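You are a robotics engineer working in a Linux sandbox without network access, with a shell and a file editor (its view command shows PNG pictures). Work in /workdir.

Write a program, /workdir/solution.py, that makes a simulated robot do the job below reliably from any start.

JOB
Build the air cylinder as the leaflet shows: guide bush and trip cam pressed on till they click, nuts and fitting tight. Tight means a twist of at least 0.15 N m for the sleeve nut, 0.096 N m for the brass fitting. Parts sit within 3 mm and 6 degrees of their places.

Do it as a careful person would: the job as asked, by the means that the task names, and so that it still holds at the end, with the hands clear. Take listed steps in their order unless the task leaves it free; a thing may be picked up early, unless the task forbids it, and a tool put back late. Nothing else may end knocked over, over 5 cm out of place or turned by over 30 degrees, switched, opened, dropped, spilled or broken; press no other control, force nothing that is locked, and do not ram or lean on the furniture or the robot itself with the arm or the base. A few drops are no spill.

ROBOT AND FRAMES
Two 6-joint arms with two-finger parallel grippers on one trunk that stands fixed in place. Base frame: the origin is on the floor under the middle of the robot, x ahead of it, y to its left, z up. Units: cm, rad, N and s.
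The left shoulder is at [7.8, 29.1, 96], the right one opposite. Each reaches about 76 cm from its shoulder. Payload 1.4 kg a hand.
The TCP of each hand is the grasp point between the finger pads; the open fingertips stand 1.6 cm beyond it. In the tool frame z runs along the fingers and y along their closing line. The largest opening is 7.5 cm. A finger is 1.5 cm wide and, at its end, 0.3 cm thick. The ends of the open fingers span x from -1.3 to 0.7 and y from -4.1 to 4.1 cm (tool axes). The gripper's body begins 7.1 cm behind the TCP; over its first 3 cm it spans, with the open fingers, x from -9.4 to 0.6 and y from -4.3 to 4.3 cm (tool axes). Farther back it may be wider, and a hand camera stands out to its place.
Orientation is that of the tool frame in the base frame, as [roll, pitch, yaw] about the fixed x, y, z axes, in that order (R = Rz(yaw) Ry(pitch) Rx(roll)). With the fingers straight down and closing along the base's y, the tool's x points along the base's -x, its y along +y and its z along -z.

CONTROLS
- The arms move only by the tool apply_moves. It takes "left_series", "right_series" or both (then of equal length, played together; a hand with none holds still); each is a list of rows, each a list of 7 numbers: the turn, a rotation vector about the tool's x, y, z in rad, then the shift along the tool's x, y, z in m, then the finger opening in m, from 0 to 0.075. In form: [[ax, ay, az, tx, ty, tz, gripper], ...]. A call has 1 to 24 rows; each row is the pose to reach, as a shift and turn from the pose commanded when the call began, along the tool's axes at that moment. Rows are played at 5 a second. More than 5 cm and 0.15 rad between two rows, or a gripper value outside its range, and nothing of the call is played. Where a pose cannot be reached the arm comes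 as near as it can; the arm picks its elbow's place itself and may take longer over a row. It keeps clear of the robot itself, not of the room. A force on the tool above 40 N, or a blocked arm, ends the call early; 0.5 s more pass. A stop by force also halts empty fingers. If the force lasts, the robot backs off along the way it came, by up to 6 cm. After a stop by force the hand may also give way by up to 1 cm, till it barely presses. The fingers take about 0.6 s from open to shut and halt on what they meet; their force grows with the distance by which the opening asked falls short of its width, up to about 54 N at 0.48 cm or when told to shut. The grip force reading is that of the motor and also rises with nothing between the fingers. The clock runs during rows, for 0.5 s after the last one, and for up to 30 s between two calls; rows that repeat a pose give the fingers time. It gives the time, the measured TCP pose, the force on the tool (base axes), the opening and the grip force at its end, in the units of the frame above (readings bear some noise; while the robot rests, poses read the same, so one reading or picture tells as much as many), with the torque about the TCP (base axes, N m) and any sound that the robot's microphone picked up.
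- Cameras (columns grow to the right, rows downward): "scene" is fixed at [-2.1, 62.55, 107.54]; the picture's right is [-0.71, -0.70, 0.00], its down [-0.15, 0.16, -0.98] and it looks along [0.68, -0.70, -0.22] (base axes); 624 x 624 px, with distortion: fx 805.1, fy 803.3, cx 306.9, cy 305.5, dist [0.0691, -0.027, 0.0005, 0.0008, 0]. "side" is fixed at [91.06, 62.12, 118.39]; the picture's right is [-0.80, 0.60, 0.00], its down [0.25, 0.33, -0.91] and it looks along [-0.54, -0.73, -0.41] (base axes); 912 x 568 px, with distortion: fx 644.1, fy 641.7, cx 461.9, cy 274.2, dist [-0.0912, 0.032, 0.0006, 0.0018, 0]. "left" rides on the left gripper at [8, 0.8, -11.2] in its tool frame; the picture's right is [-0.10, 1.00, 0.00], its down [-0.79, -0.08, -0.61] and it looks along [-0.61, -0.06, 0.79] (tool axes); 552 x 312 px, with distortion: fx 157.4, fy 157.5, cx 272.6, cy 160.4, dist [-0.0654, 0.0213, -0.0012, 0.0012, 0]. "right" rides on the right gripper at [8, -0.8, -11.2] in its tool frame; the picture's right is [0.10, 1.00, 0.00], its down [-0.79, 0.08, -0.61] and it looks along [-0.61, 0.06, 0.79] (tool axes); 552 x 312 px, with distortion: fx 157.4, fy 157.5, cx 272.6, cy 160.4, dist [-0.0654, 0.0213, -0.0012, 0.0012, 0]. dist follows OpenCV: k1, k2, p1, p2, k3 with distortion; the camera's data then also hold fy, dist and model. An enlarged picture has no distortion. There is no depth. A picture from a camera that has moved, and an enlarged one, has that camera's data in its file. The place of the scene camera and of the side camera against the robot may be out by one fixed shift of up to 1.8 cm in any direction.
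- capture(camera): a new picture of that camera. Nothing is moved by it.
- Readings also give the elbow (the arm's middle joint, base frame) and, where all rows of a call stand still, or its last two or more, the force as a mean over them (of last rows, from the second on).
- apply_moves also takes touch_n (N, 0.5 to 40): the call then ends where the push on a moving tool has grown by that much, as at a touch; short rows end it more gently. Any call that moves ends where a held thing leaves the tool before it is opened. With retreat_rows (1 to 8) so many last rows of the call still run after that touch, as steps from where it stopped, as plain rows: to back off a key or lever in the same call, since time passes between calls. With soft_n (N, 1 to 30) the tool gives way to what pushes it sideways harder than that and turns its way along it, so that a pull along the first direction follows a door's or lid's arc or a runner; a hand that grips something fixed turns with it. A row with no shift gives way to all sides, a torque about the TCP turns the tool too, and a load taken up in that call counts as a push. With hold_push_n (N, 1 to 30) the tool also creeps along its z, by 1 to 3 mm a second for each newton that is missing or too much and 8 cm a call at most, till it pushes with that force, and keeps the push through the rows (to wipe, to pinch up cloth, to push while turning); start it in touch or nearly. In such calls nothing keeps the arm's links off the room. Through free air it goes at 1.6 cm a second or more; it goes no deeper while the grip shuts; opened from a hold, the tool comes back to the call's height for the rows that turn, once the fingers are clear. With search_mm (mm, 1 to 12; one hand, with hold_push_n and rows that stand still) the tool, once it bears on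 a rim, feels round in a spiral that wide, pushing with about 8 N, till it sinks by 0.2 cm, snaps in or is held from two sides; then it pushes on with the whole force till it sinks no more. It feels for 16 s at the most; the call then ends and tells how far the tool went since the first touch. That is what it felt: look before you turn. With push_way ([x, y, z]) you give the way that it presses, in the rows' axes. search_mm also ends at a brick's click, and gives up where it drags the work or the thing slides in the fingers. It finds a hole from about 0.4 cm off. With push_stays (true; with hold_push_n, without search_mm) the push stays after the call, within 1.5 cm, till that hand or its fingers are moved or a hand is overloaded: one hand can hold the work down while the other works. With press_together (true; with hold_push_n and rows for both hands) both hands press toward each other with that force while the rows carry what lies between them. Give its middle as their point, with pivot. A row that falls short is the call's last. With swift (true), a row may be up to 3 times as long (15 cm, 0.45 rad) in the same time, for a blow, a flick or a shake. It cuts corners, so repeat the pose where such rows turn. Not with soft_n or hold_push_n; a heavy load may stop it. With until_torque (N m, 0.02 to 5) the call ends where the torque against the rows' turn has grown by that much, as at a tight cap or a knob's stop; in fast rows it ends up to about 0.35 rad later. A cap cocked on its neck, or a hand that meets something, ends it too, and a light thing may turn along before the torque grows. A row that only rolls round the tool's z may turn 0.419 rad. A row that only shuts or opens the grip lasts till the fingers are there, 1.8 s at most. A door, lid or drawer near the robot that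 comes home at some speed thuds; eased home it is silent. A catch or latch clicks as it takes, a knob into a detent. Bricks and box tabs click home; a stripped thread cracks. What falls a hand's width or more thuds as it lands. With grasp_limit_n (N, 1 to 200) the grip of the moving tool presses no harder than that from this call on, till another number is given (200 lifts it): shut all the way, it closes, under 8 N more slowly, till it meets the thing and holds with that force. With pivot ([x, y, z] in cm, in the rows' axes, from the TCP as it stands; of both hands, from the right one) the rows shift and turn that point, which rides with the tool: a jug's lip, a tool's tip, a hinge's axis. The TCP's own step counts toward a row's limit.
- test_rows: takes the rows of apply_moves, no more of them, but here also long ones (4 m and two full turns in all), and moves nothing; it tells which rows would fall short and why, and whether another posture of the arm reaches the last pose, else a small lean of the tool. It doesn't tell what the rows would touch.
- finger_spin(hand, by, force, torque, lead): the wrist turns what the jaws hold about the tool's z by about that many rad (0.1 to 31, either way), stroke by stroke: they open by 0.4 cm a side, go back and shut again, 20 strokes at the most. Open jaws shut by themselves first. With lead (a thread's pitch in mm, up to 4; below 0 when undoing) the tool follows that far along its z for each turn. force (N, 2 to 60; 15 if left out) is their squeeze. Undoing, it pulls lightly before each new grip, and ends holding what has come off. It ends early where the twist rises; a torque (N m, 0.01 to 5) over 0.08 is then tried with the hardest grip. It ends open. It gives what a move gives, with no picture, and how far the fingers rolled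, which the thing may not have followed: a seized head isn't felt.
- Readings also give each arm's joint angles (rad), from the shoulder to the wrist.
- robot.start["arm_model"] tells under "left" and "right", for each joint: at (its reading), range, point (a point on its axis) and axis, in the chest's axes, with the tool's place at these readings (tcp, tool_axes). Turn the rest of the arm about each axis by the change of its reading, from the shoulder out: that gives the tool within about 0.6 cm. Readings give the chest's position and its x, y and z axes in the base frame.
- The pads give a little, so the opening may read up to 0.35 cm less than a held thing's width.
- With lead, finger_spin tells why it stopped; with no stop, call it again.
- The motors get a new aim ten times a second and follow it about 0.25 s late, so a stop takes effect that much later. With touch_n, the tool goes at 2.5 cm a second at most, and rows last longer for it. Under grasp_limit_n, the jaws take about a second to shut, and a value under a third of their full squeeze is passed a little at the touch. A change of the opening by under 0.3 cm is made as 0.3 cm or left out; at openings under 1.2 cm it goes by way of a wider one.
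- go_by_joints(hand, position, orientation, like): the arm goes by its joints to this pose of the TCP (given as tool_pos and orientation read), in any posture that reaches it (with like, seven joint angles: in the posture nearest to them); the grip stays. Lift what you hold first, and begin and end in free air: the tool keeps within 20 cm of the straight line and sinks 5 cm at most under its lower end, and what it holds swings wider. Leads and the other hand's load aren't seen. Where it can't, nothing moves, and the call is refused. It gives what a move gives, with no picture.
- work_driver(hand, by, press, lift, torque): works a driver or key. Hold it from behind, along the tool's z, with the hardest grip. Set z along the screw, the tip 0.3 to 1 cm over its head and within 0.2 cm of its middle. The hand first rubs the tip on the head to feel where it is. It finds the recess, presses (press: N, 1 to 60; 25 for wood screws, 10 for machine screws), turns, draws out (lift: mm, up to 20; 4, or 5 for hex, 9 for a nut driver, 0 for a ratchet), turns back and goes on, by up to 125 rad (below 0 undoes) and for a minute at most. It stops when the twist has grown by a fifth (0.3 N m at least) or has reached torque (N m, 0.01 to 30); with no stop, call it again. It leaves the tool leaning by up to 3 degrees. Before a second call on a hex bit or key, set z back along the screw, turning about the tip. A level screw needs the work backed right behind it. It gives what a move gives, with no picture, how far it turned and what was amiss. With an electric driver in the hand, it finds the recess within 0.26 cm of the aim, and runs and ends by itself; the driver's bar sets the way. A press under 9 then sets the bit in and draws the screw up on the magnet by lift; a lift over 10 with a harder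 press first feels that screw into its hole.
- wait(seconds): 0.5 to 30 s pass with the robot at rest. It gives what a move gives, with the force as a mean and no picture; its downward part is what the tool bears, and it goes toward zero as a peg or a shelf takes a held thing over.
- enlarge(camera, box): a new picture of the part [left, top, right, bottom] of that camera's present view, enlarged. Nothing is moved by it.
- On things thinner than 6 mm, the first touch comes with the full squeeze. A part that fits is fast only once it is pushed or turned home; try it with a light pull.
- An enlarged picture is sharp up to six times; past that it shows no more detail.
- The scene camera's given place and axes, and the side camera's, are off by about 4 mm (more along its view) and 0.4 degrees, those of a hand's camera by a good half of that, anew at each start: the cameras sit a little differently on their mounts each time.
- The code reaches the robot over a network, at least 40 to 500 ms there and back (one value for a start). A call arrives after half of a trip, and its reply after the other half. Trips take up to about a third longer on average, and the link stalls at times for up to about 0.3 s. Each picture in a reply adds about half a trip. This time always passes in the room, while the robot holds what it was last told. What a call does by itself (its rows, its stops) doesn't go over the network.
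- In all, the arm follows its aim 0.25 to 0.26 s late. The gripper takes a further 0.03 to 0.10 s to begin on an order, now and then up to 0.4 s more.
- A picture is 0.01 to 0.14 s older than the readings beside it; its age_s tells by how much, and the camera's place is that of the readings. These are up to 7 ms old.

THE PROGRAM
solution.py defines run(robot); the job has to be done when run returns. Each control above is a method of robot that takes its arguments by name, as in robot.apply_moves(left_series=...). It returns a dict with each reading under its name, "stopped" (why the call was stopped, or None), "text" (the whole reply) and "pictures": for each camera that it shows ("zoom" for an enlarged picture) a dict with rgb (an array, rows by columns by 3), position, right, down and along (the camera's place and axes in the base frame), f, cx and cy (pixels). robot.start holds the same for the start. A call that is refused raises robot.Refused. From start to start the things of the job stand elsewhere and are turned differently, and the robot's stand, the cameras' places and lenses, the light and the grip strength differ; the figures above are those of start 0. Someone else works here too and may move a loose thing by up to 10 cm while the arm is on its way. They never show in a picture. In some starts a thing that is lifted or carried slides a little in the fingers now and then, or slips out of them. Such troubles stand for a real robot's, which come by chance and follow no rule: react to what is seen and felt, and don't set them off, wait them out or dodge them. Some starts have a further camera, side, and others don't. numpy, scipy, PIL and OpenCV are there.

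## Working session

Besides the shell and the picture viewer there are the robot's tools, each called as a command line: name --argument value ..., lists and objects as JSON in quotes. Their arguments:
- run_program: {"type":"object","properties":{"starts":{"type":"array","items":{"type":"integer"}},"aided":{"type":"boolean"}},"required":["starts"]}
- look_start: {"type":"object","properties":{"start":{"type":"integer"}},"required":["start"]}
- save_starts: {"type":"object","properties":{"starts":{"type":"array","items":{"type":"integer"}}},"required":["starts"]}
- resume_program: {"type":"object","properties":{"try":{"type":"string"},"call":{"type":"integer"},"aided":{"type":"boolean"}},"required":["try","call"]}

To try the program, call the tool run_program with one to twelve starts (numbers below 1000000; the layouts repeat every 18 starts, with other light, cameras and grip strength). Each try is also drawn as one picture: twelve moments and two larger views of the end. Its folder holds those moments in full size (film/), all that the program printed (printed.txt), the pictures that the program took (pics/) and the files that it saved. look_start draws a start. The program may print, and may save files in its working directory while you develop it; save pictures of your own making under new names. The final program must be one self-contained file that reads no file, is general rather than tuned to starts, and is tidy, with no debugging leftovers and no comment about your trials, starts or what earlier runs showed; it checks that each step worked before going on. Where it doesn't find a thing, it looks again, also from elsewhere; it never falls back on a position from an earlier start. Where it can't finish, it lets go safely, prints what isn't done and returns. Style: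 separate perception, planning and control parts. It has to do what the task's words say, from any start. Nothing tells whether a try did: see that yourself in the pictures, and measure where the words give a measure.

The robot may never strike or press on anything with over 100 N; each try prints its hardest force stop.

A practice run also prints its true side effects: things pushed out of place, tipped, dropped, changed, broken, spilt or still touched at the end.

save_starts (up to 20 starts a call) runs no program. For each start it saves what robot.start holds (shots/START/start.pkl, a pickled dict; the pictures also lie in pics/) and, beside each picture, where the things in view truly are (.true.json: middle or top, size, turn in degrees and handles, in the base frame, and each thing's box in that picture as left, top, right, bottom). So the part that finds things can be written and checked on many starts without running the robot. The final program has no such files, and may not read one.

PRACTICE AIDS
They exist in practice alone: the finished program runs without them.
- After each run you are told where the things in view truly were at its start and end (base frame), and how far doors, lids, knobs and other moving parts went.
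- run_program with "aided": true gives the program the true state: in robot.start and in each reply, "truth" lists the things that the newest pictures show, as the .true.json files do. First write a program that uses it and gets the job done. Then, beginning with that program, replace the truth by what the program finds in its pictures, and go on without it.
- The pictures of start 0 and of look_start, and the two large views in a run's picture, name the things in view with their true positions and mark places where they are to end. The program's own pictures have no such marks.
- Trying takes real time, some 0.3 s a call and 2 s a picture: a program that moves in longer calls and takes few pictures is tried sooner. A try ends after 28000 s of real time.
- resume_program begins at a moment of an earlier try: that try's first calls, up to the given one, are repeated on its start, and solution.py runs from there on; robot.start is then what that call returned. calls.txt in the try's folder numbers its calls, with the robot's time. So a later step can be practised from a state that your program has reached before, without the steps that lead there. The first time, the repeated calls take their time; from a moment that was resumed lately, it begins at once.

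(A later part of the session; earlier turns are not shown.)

```bash
cd /workdir && cat src/70_arm.py src/75_eyes.py
```

```text
# =============================================================================================
# Control: the arms
# =============================================================================================

class Setback(Exception):
    """A step did not go as planned."""


class Arm:
    """Moves one arm, and knows from its readings where it is.

    read_pose is the tool's pose in the base frame as last read, and angles are those of its links. held
    is the Part in its fingers, held_pose that part's pose in the tool frame, and good_grip tells whether
    it may be put in like that. stop tells why the last move ended early, and shunned lists the poses of
    the tool in which something has failed.
    """

    ROWS_PER_CALL, BACKLASH, STIFFNESS = 22, 0.0018, np.array([255, 255, 185, 14, 14, 14])

    def __init__(self, rig, side, kit_origin):
        start = rig.robot.start
        self.rig, self.side = rig, side
        self.chain = Chain(start["arm_model"][side], np.array(start["chest position"], float))
        self.kinematics, self.angles = Kinematics(self.chain, kit_origin), np.zeros(6)
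        self.take_readings()
        self.command, self.asked_opening, self.trim = self.read_pose, self.opening, np.zeros(6)
        self.mount = self.given_mount = inverse(self.read_pose) @ camera_pose(start["pictures"][side])
        self.body = ArmBody(self.kinematics, np.copysign(0.8, self.chain.base[1]))
        self.held, self.held_pose, self.good_grip = None, np.eye(4), True
        self.stop, self.shunned = "", []

    def reading(self, name):
        return self.rig.readings[f"{self.side}_{name}"]

    def follow(self, pose):
        """Notes that the motors have gone to a pose of the tool. The first link trails its motor by some backlash."""
        angles = self.chain.angles(pose)
        angles[0] += np.clip(self.angles[0] - angles[0], -self.BACKLASH, self.BACKLASH)
        self.read_pose, self.angles = pose, angles

    def take_readings(self):
        self.follow(frame(self.reading("tool_pos"), Rotation.from_euler("xyz", self.reading("orientation")).as_matrix()))

    @property
    def pose(self):
        return self.kinematics.pose(self.angles)

    @property
    def opening(self):
        return self.reading("grip_width")

    @property
    def load(self):
        return placed(self.held_pose, self.held.kind.clouds) if self.held else []

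    def bodies(self):
        return self.body.hand_bodies(self.pose, self.opening) + self.body.limb_bodies(self.angles)

    def play(self, commands, openings=None, **options):
        """Plays commanded poses of the base frame. Tells whether all were played."""
        openings = [self.asked_opening] * len(commands) if openings is None else openings
        for first in range(0, len(commands), self.ROWS_PER_CALL):
            batch, start = list(zip(commands, openings))[first:first + self.ROWS_PER_CALL], self.command
            steps = [(inverse(start) @ command, opening) for command, opening in batch]
            rows = [[*rotation_vector(step[:3, :3]), *step[:3, 3] / 100, min(opening, FULL_OPENING) / 100]
                    for step, opening in steps]
            reply = self.rig.call("apply_moves", **{f"{self.side}_series": np.array(rows).tolist()}, **options)
            for self.command, self.asked_opening in batch:
                self.follow(self.command)
            self.take_readings()
            self.stop = reply["stopped"] or next((key for key in reply if "out of reach" in key), "")
            if "row's line" in self.stop:
                self.command = min(line_of_poses(start, self.command, 0.02, 0.1),
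                                   key=lambda pose: norm(pose[:3, 3] - self.reading("tool_pos")))
            elif self.stop:
                self.command, self.trim = self.read_pose, np.zeros(6)
            self.check_load()
            if self.stop:
                return False
        return True

    def check_load(self):
        part = self.held
        if part and "left the tool" in self.stop:
            self.rig.call("wait", seconds=1.5)
        if part and self.opening < 0.2:
            self.held, part.losses = None, part.losses + 1
            raise Setback(f"the {part.kind.name} slipped out of the fingers")

    def command_for(self, pose):
        angles = self.kinematics.angles(pose)
        if self.chain.leeway(angles) < -0.05:
            raise Setback(f"the {self.side} arm cannot reach there")
        return self.chain.pose(angles + self.trim)

    def sweep(self, corners):
        """Goes through the corners of a way in joint space, easing in and out of each leg."""
        commands = []
        for a, b in zip(corners, corners[1:]):
            poses = [self.chain.pose(angles) for angles in np.linspace(a, b, 9)]
            steps = np.array([difference(p, q) for p, q in zip(poses, poses[1:])])
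            rows = 8 * max(np.linalg.norm(steps[:, :3], axis=1).max() / 4.0,
                           np.linalg.norm(steps[:, 3:], axis=1).max() / 0.135, np.abs(b - a).max() / 8 / 0.2)
            speeds = np.minimum(1, 0.45 * np.minimum(np.arange(1, rows + 3), np.arange(1, rows + 3)[::-1]))
            shares = np.cumsum(speeds) / speeds.sum() if rows > 0.4 else [1.0]
            commands += [self.chain.pose(a + (b - a) * share) for share in shares]
        return self.play(commands)

    def travel(self, goal_angles, obstacles):
        """Takes the arm through free air to a posture."""
        load, width = self.load, self.opening
        corners = PathFinder(lambda angles: obstacles.clearance(self.body.clouds(angles, width, load), 5.0, -1.0),
                             self.chain.low + 0.06, self.chain.high - 0.06, self.angles, goal_angles).path()
        if corners is None:
            raise Setback(f"no free way for the {self.side} arm")
        self.trim = np.zeros(6)
        if not self.sweep([self.chain.angles(self.command), *corners[1:]]):
            raise Setback(f"the {self.side} arm was stopped on its way")
        lag = difference(self.read_pose, self.command)
        note("travel", self.side, len(corners), "q", self.angles, "lag", lag)
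        if norm(lag[:3]) > 0.3 or norm(lag[3:]) > 0.015:
            self.command = self.read_pose

    def commands_through(self, goals, step, turn_step):
        """Commands that take the tool in straight lines through poses of the kit frame."""
        corners = [self.command, *map(self.command_for, goals)]
        return [pose for a, b in zip(corners, corners[1:]) for pose in line_of_poses(a, b, step, turn_step)]

    def glide(self, *goals, step=1.0, turn_step=0.1, **options):
        return self.play(self.commands_through(goals, step, turn_step), **options)

    def settle(self, goal, tolerance, point=(0, 0, 0)):
        """Trims the command till a point of the tool frame is within tolerance (along x, y and z) of
        where it is with the tool at the goal. Each try comes from above, so that the joints' friction
        acts as it will on the way down."""
        for gain in (0.9, 0.65, 0.5, 0.4, 0.4):
            miss = transform(goal, point) - transform(self.pose, point)
            note("settle", self.side, miss)
            if norm(miss / tolerance) < 1:
                break
            self.trim += self.kinematics.angles(shifted(goal, gain * miss)) - self.kinematics.angles(goal)
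            if not self.glide(*(shifted(goal, Z_AXIS * rise) for rise in (0.5, 0.5, 0.25, 0))):
                break

    def bear_down(self, point, forces):
        """Pushes straight down at a point that the hand touches, with one force after the other, until
        a click is heard. Each soft joint is sent as far beyond its angle as its load will bend it back."""
        rest, clicks = self.chain.angles(self.command), self.rig.clicks
        points, axes, _ = self.kinematics.links(self.angles)
        bends, borne = -np.cross(axes, point - points)[:, 2] / 100 / self.STIFFNESS, 0
        for force in forces:
            ramp = [*np.arange(borne, force, 2.0), force, force, force]
            played, borne = self.play([self.chain.pose(rest + bends * push) for push in ramp]), force
            note("bear", force, "F", self.reading("wrist_force"), "T", self.reading("torque"), "at", self.pose[:3, 3], self.rig.clicks, trace_truth(BUSH, frame(point), self), trace_truth(CAM, frame(point), self))
            if not played or self.rig.clicks > clicks:
                break
        self.play(line_of_poses(self.command, self.chain.pose(rest), 0.7, 0.04))

    def open(self, opening):
        """Sets the opening of the fingers. Tells whether they got that far apart."""
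        if abs(opening - self.asked_opening) > 0.05:
            self.play([self.command], [opening])
        return self.opening > opening - 0.45

    def shut(self, squeeze, width, way=(), opening=0.0, **options):
        """Grips, after going a way of commands at an opening. Tells whether the fingers met about a width."""
        self.play([*way, (way or [self.command])[-1]], [opening] * len(way) + [0], grasp_limit_n=squeeze, **options)
        if self.opening > width + 0.15:
            self.play([self.command] * 3, [0] * 3)
        note("grip", "width %.2f of %.2f" % (self.opening, width), "force", self.reading("gripper_force"))
        return -0.5 < self.opening - width < 0.7


class Rig:
    """The robot with its two arms, its latest readings and the number of clicks it has heard."""

    def __init__(self, robot, kit_origin):
        self.robot, self.readings, self.clicks = robot, dict(robot.start), 0
        self.arms = [Arm(self, side, kit_origin) for side in ("left", "right")]

    def call(self, control, **arguments):
        try:
            reply = getattr(self.robot, control)(**arguments)
        except self.robot.Refused as refusal:
            raise Setback(f"{control} was refused: {refusal}") from refusal
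        self.readings.update(reply)
        self.clicks += any(sound in str(reply.get("heard")) for sound in ("snap", "click"))
        trace_call(self, control, arguments, reply)
        return reply

    def other(self, arm):
        return self.arms[1 - self.arms.index(arm)]

    def holder(self):
        return next((arm for arm in self.arms if arm.held), None)


# =============================================================================================
# Control: taking pictures
# =============================================================================================

def box_around(view, points):
    """The smallest sharp enlargement of a view that holds the points."""
    pixels = view.project(points)
    low, high = pixels.min(0), pixels.max(0)
    half = view.size * np.clip(((high - low) / view.size).max(), 1 / 6, 1) / 2
    middle = np.clip((low + high) / 2, half, view.size - half)
    return np.r_[middle - half, middle + half]


def tiles(view, points, zoom, most):
    """A few enlargements that together hold most of the points that a view shows."""
    pixels = view.project(points[~hidden_by(view.blockers, points, view.eye)])
    pixels, half = pixels[view.shows(pixels)], view.size / zoom / 2
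    middles, boxes = np.clip(pixels, half, view.size - half), []
    while len(boxes) < most and len(pixels) > 0.04 * len(points):
        holds = (np.abs(pixels - middles[:, None]) < 0.94 * half).all(2)
        best = int(np.argmax(holds.sum(1)))
        boxes.append(np.r_[middles[best] - half, middles[best] + half])
        pixels = pixels[~holds[best]]
    return boxes


class Eyes:
    """Takes pictures and gives them as views posed in the kit frame."""

    GOOD_SHARE = 0.42
    LANDMARKS = np.vstack([shape.edge_points(Z_AXIS * 50, 2.0)[0] for shape in (PATTERN, FIXTURE)])

    def __init__(self, rig, scene):
        self.rig, self.scene, self.fixed = rig, scene, {}

    def picture(self, camera, box=None):
        """A picture of a camera, or of a box in its view. A hand's picture also tells where the arm has crept to."""
        if box is None:
            picture = self.rig.call("capture", camera=camera)["pictures"][camera]
        else:
            picture = self.rig.call("enlarge", camera=camera, box=[int(round(edge)) for edge in box])["pictures"]["zoom"]
        for arm in self.rig.arms:
            if arm.side == camera:
                arm.follow(camera_pose(picture) @ inverse(arm.given_mount))
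        return picture

    def enlarge(self, view, box):
        return View(view.camera, self.picture(view.camera, box), view.pose, view.blockers)

    def robot_bodies(self):
        return [body for arm in self.rig.arms for body in arm.bodies()]

    def calibrate_mount(self, arm):
        """Finds how the hand's camera sits against the fingers."""
        layout, pictures, openings = View(arm.side, self.rig.robot.start["pictures"][arm.side], arm.mount), [], []
        for opening in (FULL_OPENING, 5.0, 2.0):
            arm.open(opening)
            half = arm.opening / 2 + 1.2
            box = box_around(layout, [(0, side * half, z) for side in (-1, 1) for z in (-2, 2.6)])
            pictures.append(self.picture(arm.side, box))
            openings.append(arm.opening)
        arm.mount = fit_mount(pictures, openings, arm.mount).pose

    def find_pose(self, views, information, doubt, **bodies):
        """Fits the camera of views; where it may be far off, from several first guesses."""
        guess = views[0].pose
        if doubt > 1.6:
            fits = []
            for shift in ((0, 0, 0), (2, 0, 0), (-2, 0, 0), (0, 2, 0), (0, -2, 0)):
                views[0].pose = shifted(guess, shift)
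                aimed = aim_at_mat(views[0], 0.12) if bodies.get("carried") else views[0].pose
                fits.append(fit_camera(views[:1], aimed, information, narrowing(2.0, 0.15), **bodies))
                if sum(fit.share > max(0.55, fits[-1].share - 0.02) for fit in fits) > 1:
                    break
            guess, doubt = max(fits, key=lambda fit: fit.share).pose, 0.4
        fit = fit_camera(views, guess, information, narrowing(max(doubt, 0.3), 0.07), **bodies)
        if fit.share < 0.55:
            loose = fit_camera(views, guess, information / 9, narrowing(max(2 * doubt, 0.7), 0.07), **bodies)
            fit = loose if loose.share > fit.share + 0.05 else fit
        return fit

    def steady_views(self, arm, choose_boxes, blockers):
        """A hand camera's whole picture and the enlargements that choose_boxes(view) asks for, all from one place."""
        for _ in range(2):
            picture, first_pose = self.picture(arm.side), arm.pose
            wide = View(arm.side, picture, first_pose @ arm.mount, blockers)
            views = [wide] + [self.enlarge(wide, box) for box in choose_boxes(wide)]
            if norm((arm.pose - first_pose)[:3, 3]) < 0.06 or len(views) > 3:
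                break
        return views

    def from_hand(self, arm, choose_boxes):
        """Views of a hand's camera, as steady_views gives them. The arm's kinematics learn from them."""
        own = finger_bodies(np.eye(4), arm.opening) + [(PALM, np.eye(4))]
        load = [(arm.held.kind.shape, arm.held_pose)] if arm.held else []
        others = self.rig.other(arm).bodies()
        views = self.steady_views(arm, choose_boxes, others + [(shape, arm.pose @ place) for shape, place in own])

        angles, camera = arm.angles, arm.pose @ arm.mount
        lever = np.eye(6)
        lever[:3, 3:] = -cross_matrix(camera[:3, 3] - arm.pose[:3, 3])
        covariance = lever @ arm.kinematics.uncertainty(angles) @ lever.T
        doubt = 2.5 * Fit(camera, covariance, 0, 0).spread_at(camera[:3, 3] * [1, 1, 0] + 10 * camera[:3, 2] * [1, 1, 0])
        views[0].pose, views[0].blockers = camera, others
        fit = self.find_pose(views, np.linalg.inv(covariance), doubt, **self.scene.landmarks_and_occluders(),
                             carried=[(shape, inverse(arm.mount) @ place) for shape, place in own + load])
        note("hand", arm.side, "doubt %.2f share %.2f found %d" % (doubt, fit.share, fit.found), difference(fit.pose, camera))
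        if fit.share > self.GOOD_SHARE and fit.found > 40:
            back = np.linalg.inv(lever)
            arm.kinematics.learn(angles, fit.pose @ inverse(arm.mount), back @ fit.covariance @ back.T)
        tool = arm.pose
        for view in views:
            view.pose, view.blockers = tool @ arm.mount, others + [(shape, tool @ place) for shape, place in own]
        return views

    def overview(self, camera, kit_origin, area):
        """A fixed camera's views of an area; none while its pose cannot be found from them."""
        picture, known = self.picture(camera), self.fixed.get(camera)
        given = shifted(camera_pose(picture), -kit_origin)
        wide = View(camera, picture, known.pose if known else given, self.robot_bodies())
        views = [wide] + [self.enlarge(wide, box) for box in tiles(wide, area, 2.2, 3)]
        if not known:
            fit = self.find_pose(views, stiffness(2.5, 0.01), 3.0)
            note("fixed", camera, "share %.2f found %d" % (fit.share, fit.found), difference(fit.pose, given))
            if fit.share < self.GOOD_SHARE or fit.found < 150:
                return []
            for view in views:
                view.pose = fit.pose
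            self.fixed[camera] = wide
        return views

    def from_fixed(self, points):
        """Enlarged views of points from those fixed cameras that see some of them."""
        views, blockers = [], self.robot_bodies()
        for wide in self.fixed.values():
            wide.blockers = blockers
            if (wide.shows(wide.project(points)) & ~hidden_by(blockers, points, wide.eye)).mean() > 0.15:
                views.append(self.enlarge(wide, box_around(wide, points)))
        return views

    def on(self, arm, points):
        """Views of points, from an arm's hand and from the fixed cameras. High over the mat, the hand's camera
        also takes a closer look at the fixture, to be sure of its own place."""
        def choose_boxes(wide):
            boxes = [box_around(wide, points)] if wide.shows(wide.project(points)).any() else []
            return boxes + tiles(wide, self.LANDMARKS, 3, int(points[:, 2].mean() > 8))

        return self.from_hand(arm, choose_boxes) + self.from_fixed(points)
```

```bash
cd /workdir && cat src/80_survey.py src/87_fastening.py
```

```text
# =============================================================================================
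# Control: looking over the table, and at single parts
# =============================================================================================

class Surveyor:
    """Takes the arms about the table, and keeps the scene up to date from their cameras."""

    AREA = grid(np.arange(-24, 22, 2), np.arange(-34, 35, 2))
    COLUMN = grid((-4, 0, 4), (-8, -4, 0, 4), range(2, 20, 3))
    OUTLOOKS = [((-12, 16, 0), (0.35, -0.1, -1)), ((0, 16, 0), (0.1, -0.6, -1)), ((6, 14, 0), (0.7, 0.1, -1))]

    def __init__(self, rig, eyes, scene, kit_origin):
        self.rig, self.eyes, self.scene, self.kit_origin = rig, eyes, scene, kit_origin
        pictures = rig.robot.start["pictures"]
        self.cameras = [camera for camera in pictures if camera not in ("left", "right")]
        places = [np.array(pictures[camera]["position"]) - kit_origin for camera in self.cameras]
        watched = np.vstack([self.AREA[::3], grid(range(-6, 7, 2), range(-6, 7, 2), [15])])
        self.parking = {arm: parking_angles(arm.body, places, watched) for arm in rig.arms}
        table_things = Shape().add_box((-25, 30), (-50, 60), (-1, 15)).add_box((18, 40), (-25, 25), (-1, 28))
        trunk = Shape().add_box((-8, 17.5), (-45, 45), (78, 88)).add_box((-5, 5), (-5, 5), (80, 160))
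        self.unexplored = [(table_things, np.eye(4)), (trunk, frame(-kit_origin))]
        self.uncalibrated, self.random = list(rig.arms), np.random.default_rng(0)

    def obstacles(self, arm):
        return Obstacles([*self.unexplored, (MAT, np.eye(4)), (TABLE, np.eye(4)), *self.scene.bodies(),
                          *self.rig.other(arm).bodies()])

    def go(self, arm, angles, opening=FULL_OPENING):
        """Takes an arm to a posture, with the other one parked; if it is empty, with an opening."""
        self.park(self.rig.other(arm))
        obstacles = self.obstacles(arm)
        if not arm.held and abs(opening - arm.opening) > 0.15:
            if any(obstacles.clearance(arm.body.finger_clouds(arm.pose, width)) < 0.3
                   for width in np.linspace(arm.opening, opening, 6)):
                self.park(arm)
            arm.open(opening)
        arm.travel(angles, obstacles)

    def park(self, arm):
        if np.abs(arm.angles - self.parking[arm]).max() > 0.15:
            arm.travel(self.parking[arm], self.obstacles(arm))

    def look_from(self, arm, points, distance, direction, occluders=()):
        """Takes a hand's camera to where it sees points along about a direction. Tells whether it could."""
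        self.park(self.rig.other(arm))
        angles = viewpoint(arm.body, arm.mount, np.atleast_2d(points), distance, direction, self.obstacles(arm), occluders)
        if angles is not None:
            self.go(arm, angles)
        return angles is not None

    def hand_views(self, arm, again):
        """Views of an arm's half of the table; when they are taken again, from other places and of the cylinder too."""
        mirror, views = np.array([1, np.sign(arm.chain.base[1]), 1]), []
        for target, direction in self.OUTLOOKS:
            shift, turn = self.random.uniform(-1, 1, (2, 3)) * [[4, 4, 0], [0.25, 0.25, 0]] * again
            if self.look_from(arm, target * mirror + shift, 38, direction * mirror + turn):
                if arm in self.uncalibrated:
                    self.eyes.calibrate_mount(arm)
                    self.uncalibrated.remove(arm)
                    arm.open(FULL_OPENING)
                views += self.eyes.from_hand(arm, lambda wide: tiles(wide, self.AREA, 3, 4))
        if again and self.look_from(arm, Z_AXIS * 9, 28, (0.5, -0.6, -0.8) * mirror):
            views += self.eyes.from_hand(arm, lambda wide: [box_around(wide, self.COLUMN)])
        self.park(arm)
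        return views

    def survey(self):
        """Looks over the whole table with all cameras."""
        views = [view for arm in self.rig.arms for view in self.hand_views(arm, again=not self.unexplored)]
        for camera in self.cameras:
            views += self.eyes.overview(camera, self.kit_origin, self.AREA)
        if self.unexplored:
            self.scene.room += find_room(views, self.kit_origin)
            self.unexplored = []
        else:
            views += self.eyes.from_fixed(self.COLUMN)
        trace_survey(self, views)
        self.scene.update(views)


class Inspector:
    """Finds from close by how a part lies, or how it sits in the fingers."""

    def __init__(self, eyes, scene, surveyor):
        self.eyes, self.scene, self.surveyor = eyes, scene, surveyor

    @staticmethod
    def least_merit(part):
        """How clear a part's edges have to be; less so for one that has been hard to find."""
        return max(0.46, 0.58 - 0.04 * part.misses)

    @staticmethod
    def around(kind, poses, slack):
        return np.vstack([transform(pose, kind.corners + slack * unit(kind.corners)) for pose in poses])

    def look(self, arm, part, poses, shift=0.15, turn=0.06):
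        """Looks for a part that should be near one of some poses, and notes where it is. Tells whether it was seen."""
        part.pose = poses[0]
        views = self.eyes.on(arm, self.around(part.kind, poses, 0.6 + 1.5 * shift))
        pose, merit = likeliest(part.kind, poses, views, self.scene.bodies(part), shift, turn)
        note("lying", part.kind.name, "merit %.2f" % merit, difference(pose, poses[0]), trace_truth(part.kind, pose))
        part.inspected = merit > self.least_merit(part)
        part.pose = pose if part.inspected else poses[0]
        return part.inspected

    def look_again(self, arm, part, poses):
        """Looks for a part from elsewhere and in a wider round. If it isn't there, it has to be searched for."""
        way = poses[0][:3, 3] - (arm.pose @ arm.mount)[:3, 3]
        direction = heading(np.arctan2(way[1], way[0]) - np.copysign(0.8, arm.chain.base[1])) * 0.7 - Z_AXIS
        occluders = self.scene.bodies(part)
        arm = next((either for either in (arm, arm.rig.other(arm))
                    if self.surveyor.look_from(either, part.kind.crown(poses[0]), 20, direction, occluders)), arm)
        if not self.look(arm, part, poses, 0.45, 0.2):
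            part.doubted, part.misses = True, part.misses + 1
            raise Setback(f"the {part.kind.name} is not where it should be")

    def see_held(self, arm, place=None, shift=0.25, turn=0.1):
        """Finds how the held part sits in the fingers, and how the guide to a place stands.

        Tells whether the part was made out, or else is hidden.
        """
        part, guide = arm.held, place and self.scene.guide_to(place)
        points = self.around(part.kind, [arm.pose @ arm.held_pose], 0.8)
        if place and points[:, 2].min() > place.mouth - 1:
            points = np.vstack([points, circle_points(2.0, 8) + [*place.pose[:2, 3], place.mouth - 1]])
        views, tool, best, best_merit = self.eyes.on(arm, points), arm.pose, None, -1
        for spreads in (((shift, 0.1, shift), (0.03, turn, 0.03)), ((0.6, 0.2, 0.6), 0.3)):
            fit, merit = refit(part.kind, tool @ arm.held_pose, views, self.scene.bodies(), *spreads, tool[:3, :3])
            note("held", part.kind.name, "merit %.2f n %d" % (merit, fit.expected), difference(inverse(tool) @ fit.pose, arm.held_pose), trace_truth(part.kind, fit.pose))
            if merit > best_merit + 0.15:
                best, best_merit = fit.pose, merit
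            if not 0 < merit < 0.8:
                break
        if best_merit < self.least_merit(part):
            return best_merit == 0
        arm.held_pose = inverse(tool) @ best
        if guide:
            fit, merit = refit(guide.kind, guide.pose, views, [*self.scene.bodies(guide), (part.kind.shape, best)], 0.1, 0.015)
            note("guide", guide.kind.name, "merit %.2f n %d" % (merit, fit.expected), difference(fit.pose, guide.pose), trace_truth(guide.kind, fit.pose))
            guide.pose = fit.pose if merit > self.least_merit(guide) else guide.pose
        return True


# =============================================================================================
# Control: pressing and screwing
# =============================================================================================

class Wrench:
    """A hand that screws a part on, stroke by stroke.

    height is how far the part should still be above its place, and turned how far the fingers have
    taken it round.
    """

    def __init__(self, stroke, part):
        self.stroke, self.part, self.arm = stroke, part, stroke.hold.arm
        shift = part.pose[:3, 3] - part.place.pose[:3, 3]
        self.centre = part.place.pose[:3, 3] + np.clip(shift, -0.1, 0.1) * [1, 1, 0]
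        self.seated_tool = shifted(stroke.hold.tool, self.centre - stroke.hold.station.pose[:3, 3])
        self.height = float(np.clip(shift[2], 0, part.place.travel))
        self.loose, self.angle, self.turned = self.height > part.place.travel - 0.15, 0.0, 0.0

    def tool(self, angle, push=0.0):
        return turned(shifted(self.seated_tool, Z_AXIS * (self.height - push)), rotation(Z_AXIS * angle), self.centre)

    def arc(self, end, step, push=0.0):
        angles = np.linspace(self.angle, end, int(abs(end - self.angle) / step) + 2)
        return [self.tool(angle, push) for angle in angles[1:-1]] + [self.tool(end)]

    def measure_angle(self):
        middle = (self.stroke.start + self.stroke.end) / 2
        self.angle = middle + difference(self.arm.pose, self.tool(middle))[5]

    def regrip(self, angle):
        """Opens the fingers, swings to an angle and grips."""
        way = [self.arm.command, *self.arm.commands_through(self.arc(angle, 0.25), 3.0, 0.3)]
        squeeze = 20 if self.loose and not self.turned else HARDEST
        gripped = self.arm.shut(squeeze, self.stroke.hold.width, way + way[-1:] * 2, self.stroke.opening, swift=True)
        self.measure_angle()
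        if not gripped:
            raise Setback(f"the fingers did not close on the {self.part.kind.name}")

    def turn(self, start, torque, most=np.inf):
        """Makes one stroke from an angle, of at most so much. Gives its length and whether the torque ended it."""
        self.regrip(start)
        start, push = self.angle, 0.25 if self.loose and self.turned < 4 else 0.12
        self.arm.glide(*self.arc(max(self.stroke.end, start - most), 0.135, push), turn_step=0.149, until_torque=torque)
        self.measure_angle()
        length, stop = max(0.0, start - self.angle), self.arm.stop
        self.turned, self.height = self.turned + length, max(0.0, self.height - length * PITCH / (2 * np.pi))
        note("turn", "%.2f total %.1f height %.2f" % (length, self.turned, self.height), "limit %.2f" % torque, bool(stop), "off", difference(self.arm.pose, self.tool(self.angle))[:3], "F", self.arm.reading("wrist_force"), "T", self.arm.reading("torque"), trace_truth(self.part.kind, self.part.pose, self.arm))
        if stop and "torque" not in stop and "out of reach" not in stop:
            raise Setback(f"a stroke on the {self.part.kind.name} was stopped")
        return length, "torque" in stop

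    def let_go(self):
        self.arm.open(self.stroke.opening)
        self.arm.glide(*self.arc(0.0, 0.135), turn_step=0.149)


class Fastener:
    """Presses and screws home the parts that rest in their places."""

    STRADDLE, SHORT, GUARD_TORQUE, EARLY = 1.5, 0.08, 0.12, 0.45

    def __init__(self, rig, scene, handler, inspector):
        self.rig, self.scene, self.handler, self.inspector = rig, scene, handler, inspector

    def see_in_place(self, hold, part):
        """Finds a part from over a hold. One that isn't fast yet, and has left its place, is loose again."""
        place = part.place
        poses = [part.pose] + [pose for pose in (place.rest, place.pose) if abs(pose[2, 3] - part.pose[2, 3]) > 0.3]
        if part.fast:
            self.inspector.look(hold.arm, part, poses)
            return
        part.place = None
        self.handler.see_under(hold, part, poses)
        if place.misfit(part.pose) > 2:
            raise Setback(f"the {part.kind.name} has left its place")
        part.place = place

    def press(self, part):
        """Presses a part down, harder and harder, till it clicks."""
        hold, clicks = pressing_hold(part.place, self.rig.arms, self.scene.bodies(part)), self.rig.clicks
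        if not hold:
            raise Setback(f"no hand can press the {part.kind.name}")
        with self.handler.visit(hold) as arm:
            self.see_in_place(hold, part)
            tool = shifted(hold.tool, (part.pose - hold.station.pose)[:3, 3])
            top = part.pose[:3, 3] + Z_AXIS * part.kind.height / 2
            self.handler.reach(hold, tool, (0.07, 0.07, 0.15))
            arm.open(self.STRADDLE if part.kind is BUSH else 0.3)
            arm.glide(shifted(tool, -Z_AXIS * 0.35), step=0.2)
            arm.bear_down(top, (14, 18, 22, 26, 30))
            arm.glide(tool)
            if self.rig.clicks == clicks:
                raise Setback(f"the {part.kind.name} does not click")
        part.pose, part.fast = part.place.pose, True
        self.see_in_place(hold, part)

    @contextlib.contextmanager
    def wrench_on(self, part):
        """Puts a hand round a threaded part; afterwards takes it off and sees the part."""
        height = np.clip(part.pose[2, 3] - part.place.pose[2, 3], 0.15, part.place.travel)
        stroke = best_stroke(part.place, height, self.rig.arms, self.scene.bodies(part))
        if not stroke:
            raise Setback(f"no hand can turn the {part.kind.name}")
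        note("STROKE", describe(stroke.hold), "%.2f %.2f" % (stroke.start, stroke.end))
        with self.handler.visit(stroke.hold):
            self.see_in_place(stroke.hold, part)
            wrench = Wrench(stroke, part)
            self.handler.reach(stroke.hold, wrench.tool(0.0), (0.1, 0.1, 0.15))
            try:
                yield wrench
            finally:
                wrench.let_go()
                part.pose = shifted(part.place.pose, Z_AXIS * wrench.height)
        self.see_in_place(stroke.hold, part)

    @staticmethod
    def check_height(part, most):
        if part.pose[2, 3] - part.place.pose[2, 3] > most:
            raise Setback(f"the {part.kind.name} has not gone down")
        part.fast = True

    def run_down(self, part):
        """Screws a nut on till it is about to bear, since one that bears alone would tip the cap."""
        with self.wrench_on(part) as wrench:
            early_stops = 0
            while wrench.height > self.SHORT + 0.005 and early_stops < 3:
                length, stopped = wrench.turn(wrench.stroke.start, self.GUARD_TORQUE * (1 + early_stops / 2),
                                              (wrench.height - self.SHORT) * 2 * np.pi / PITCH)
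                if stopped and wrench.height < 0.2:
                    break
                early_stops = early_stops + 1 if length < self.EARLY else 0
        self.check_height(part, 0.25)

    def tighten(self, part):
        """Screws a part on till the twist stops two strokes running. Gives how far it went.

        Where no stop comes though the part must be down, the fingers slip first, and less twist is asked.
        """
        with self.wrench_on(part) as wrench:
            stroke, stops, slipped = wrench.stroke, 0, 0
            enough = (wrench.height / PITCH + 1) * 2 * np.pi
            for _ in range(int(enough / (stroke.start - stroke.end)) + 12):
                start = max(stroke.end + 0.8, (stroke.start + stroke.end) / 2) if stops else stroke.start
                torque = part.place.twist * (2.2, 1.6, 1.15)[min(slipped // 2, 2)]
                length, stopped = wrench.turn(min(start, stroke.start), torque)
                slipped += wrench.turned > enough and not stopped
                stops = stops + 1 if stopped and length < self.EARLY else int(stopped)
                if stops == 2:
                    break
            else:
                raise Setback(f"the {part.kind.name} does not get tight")
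        self.check_height(part, 0.17)
        return wrench.turned
```

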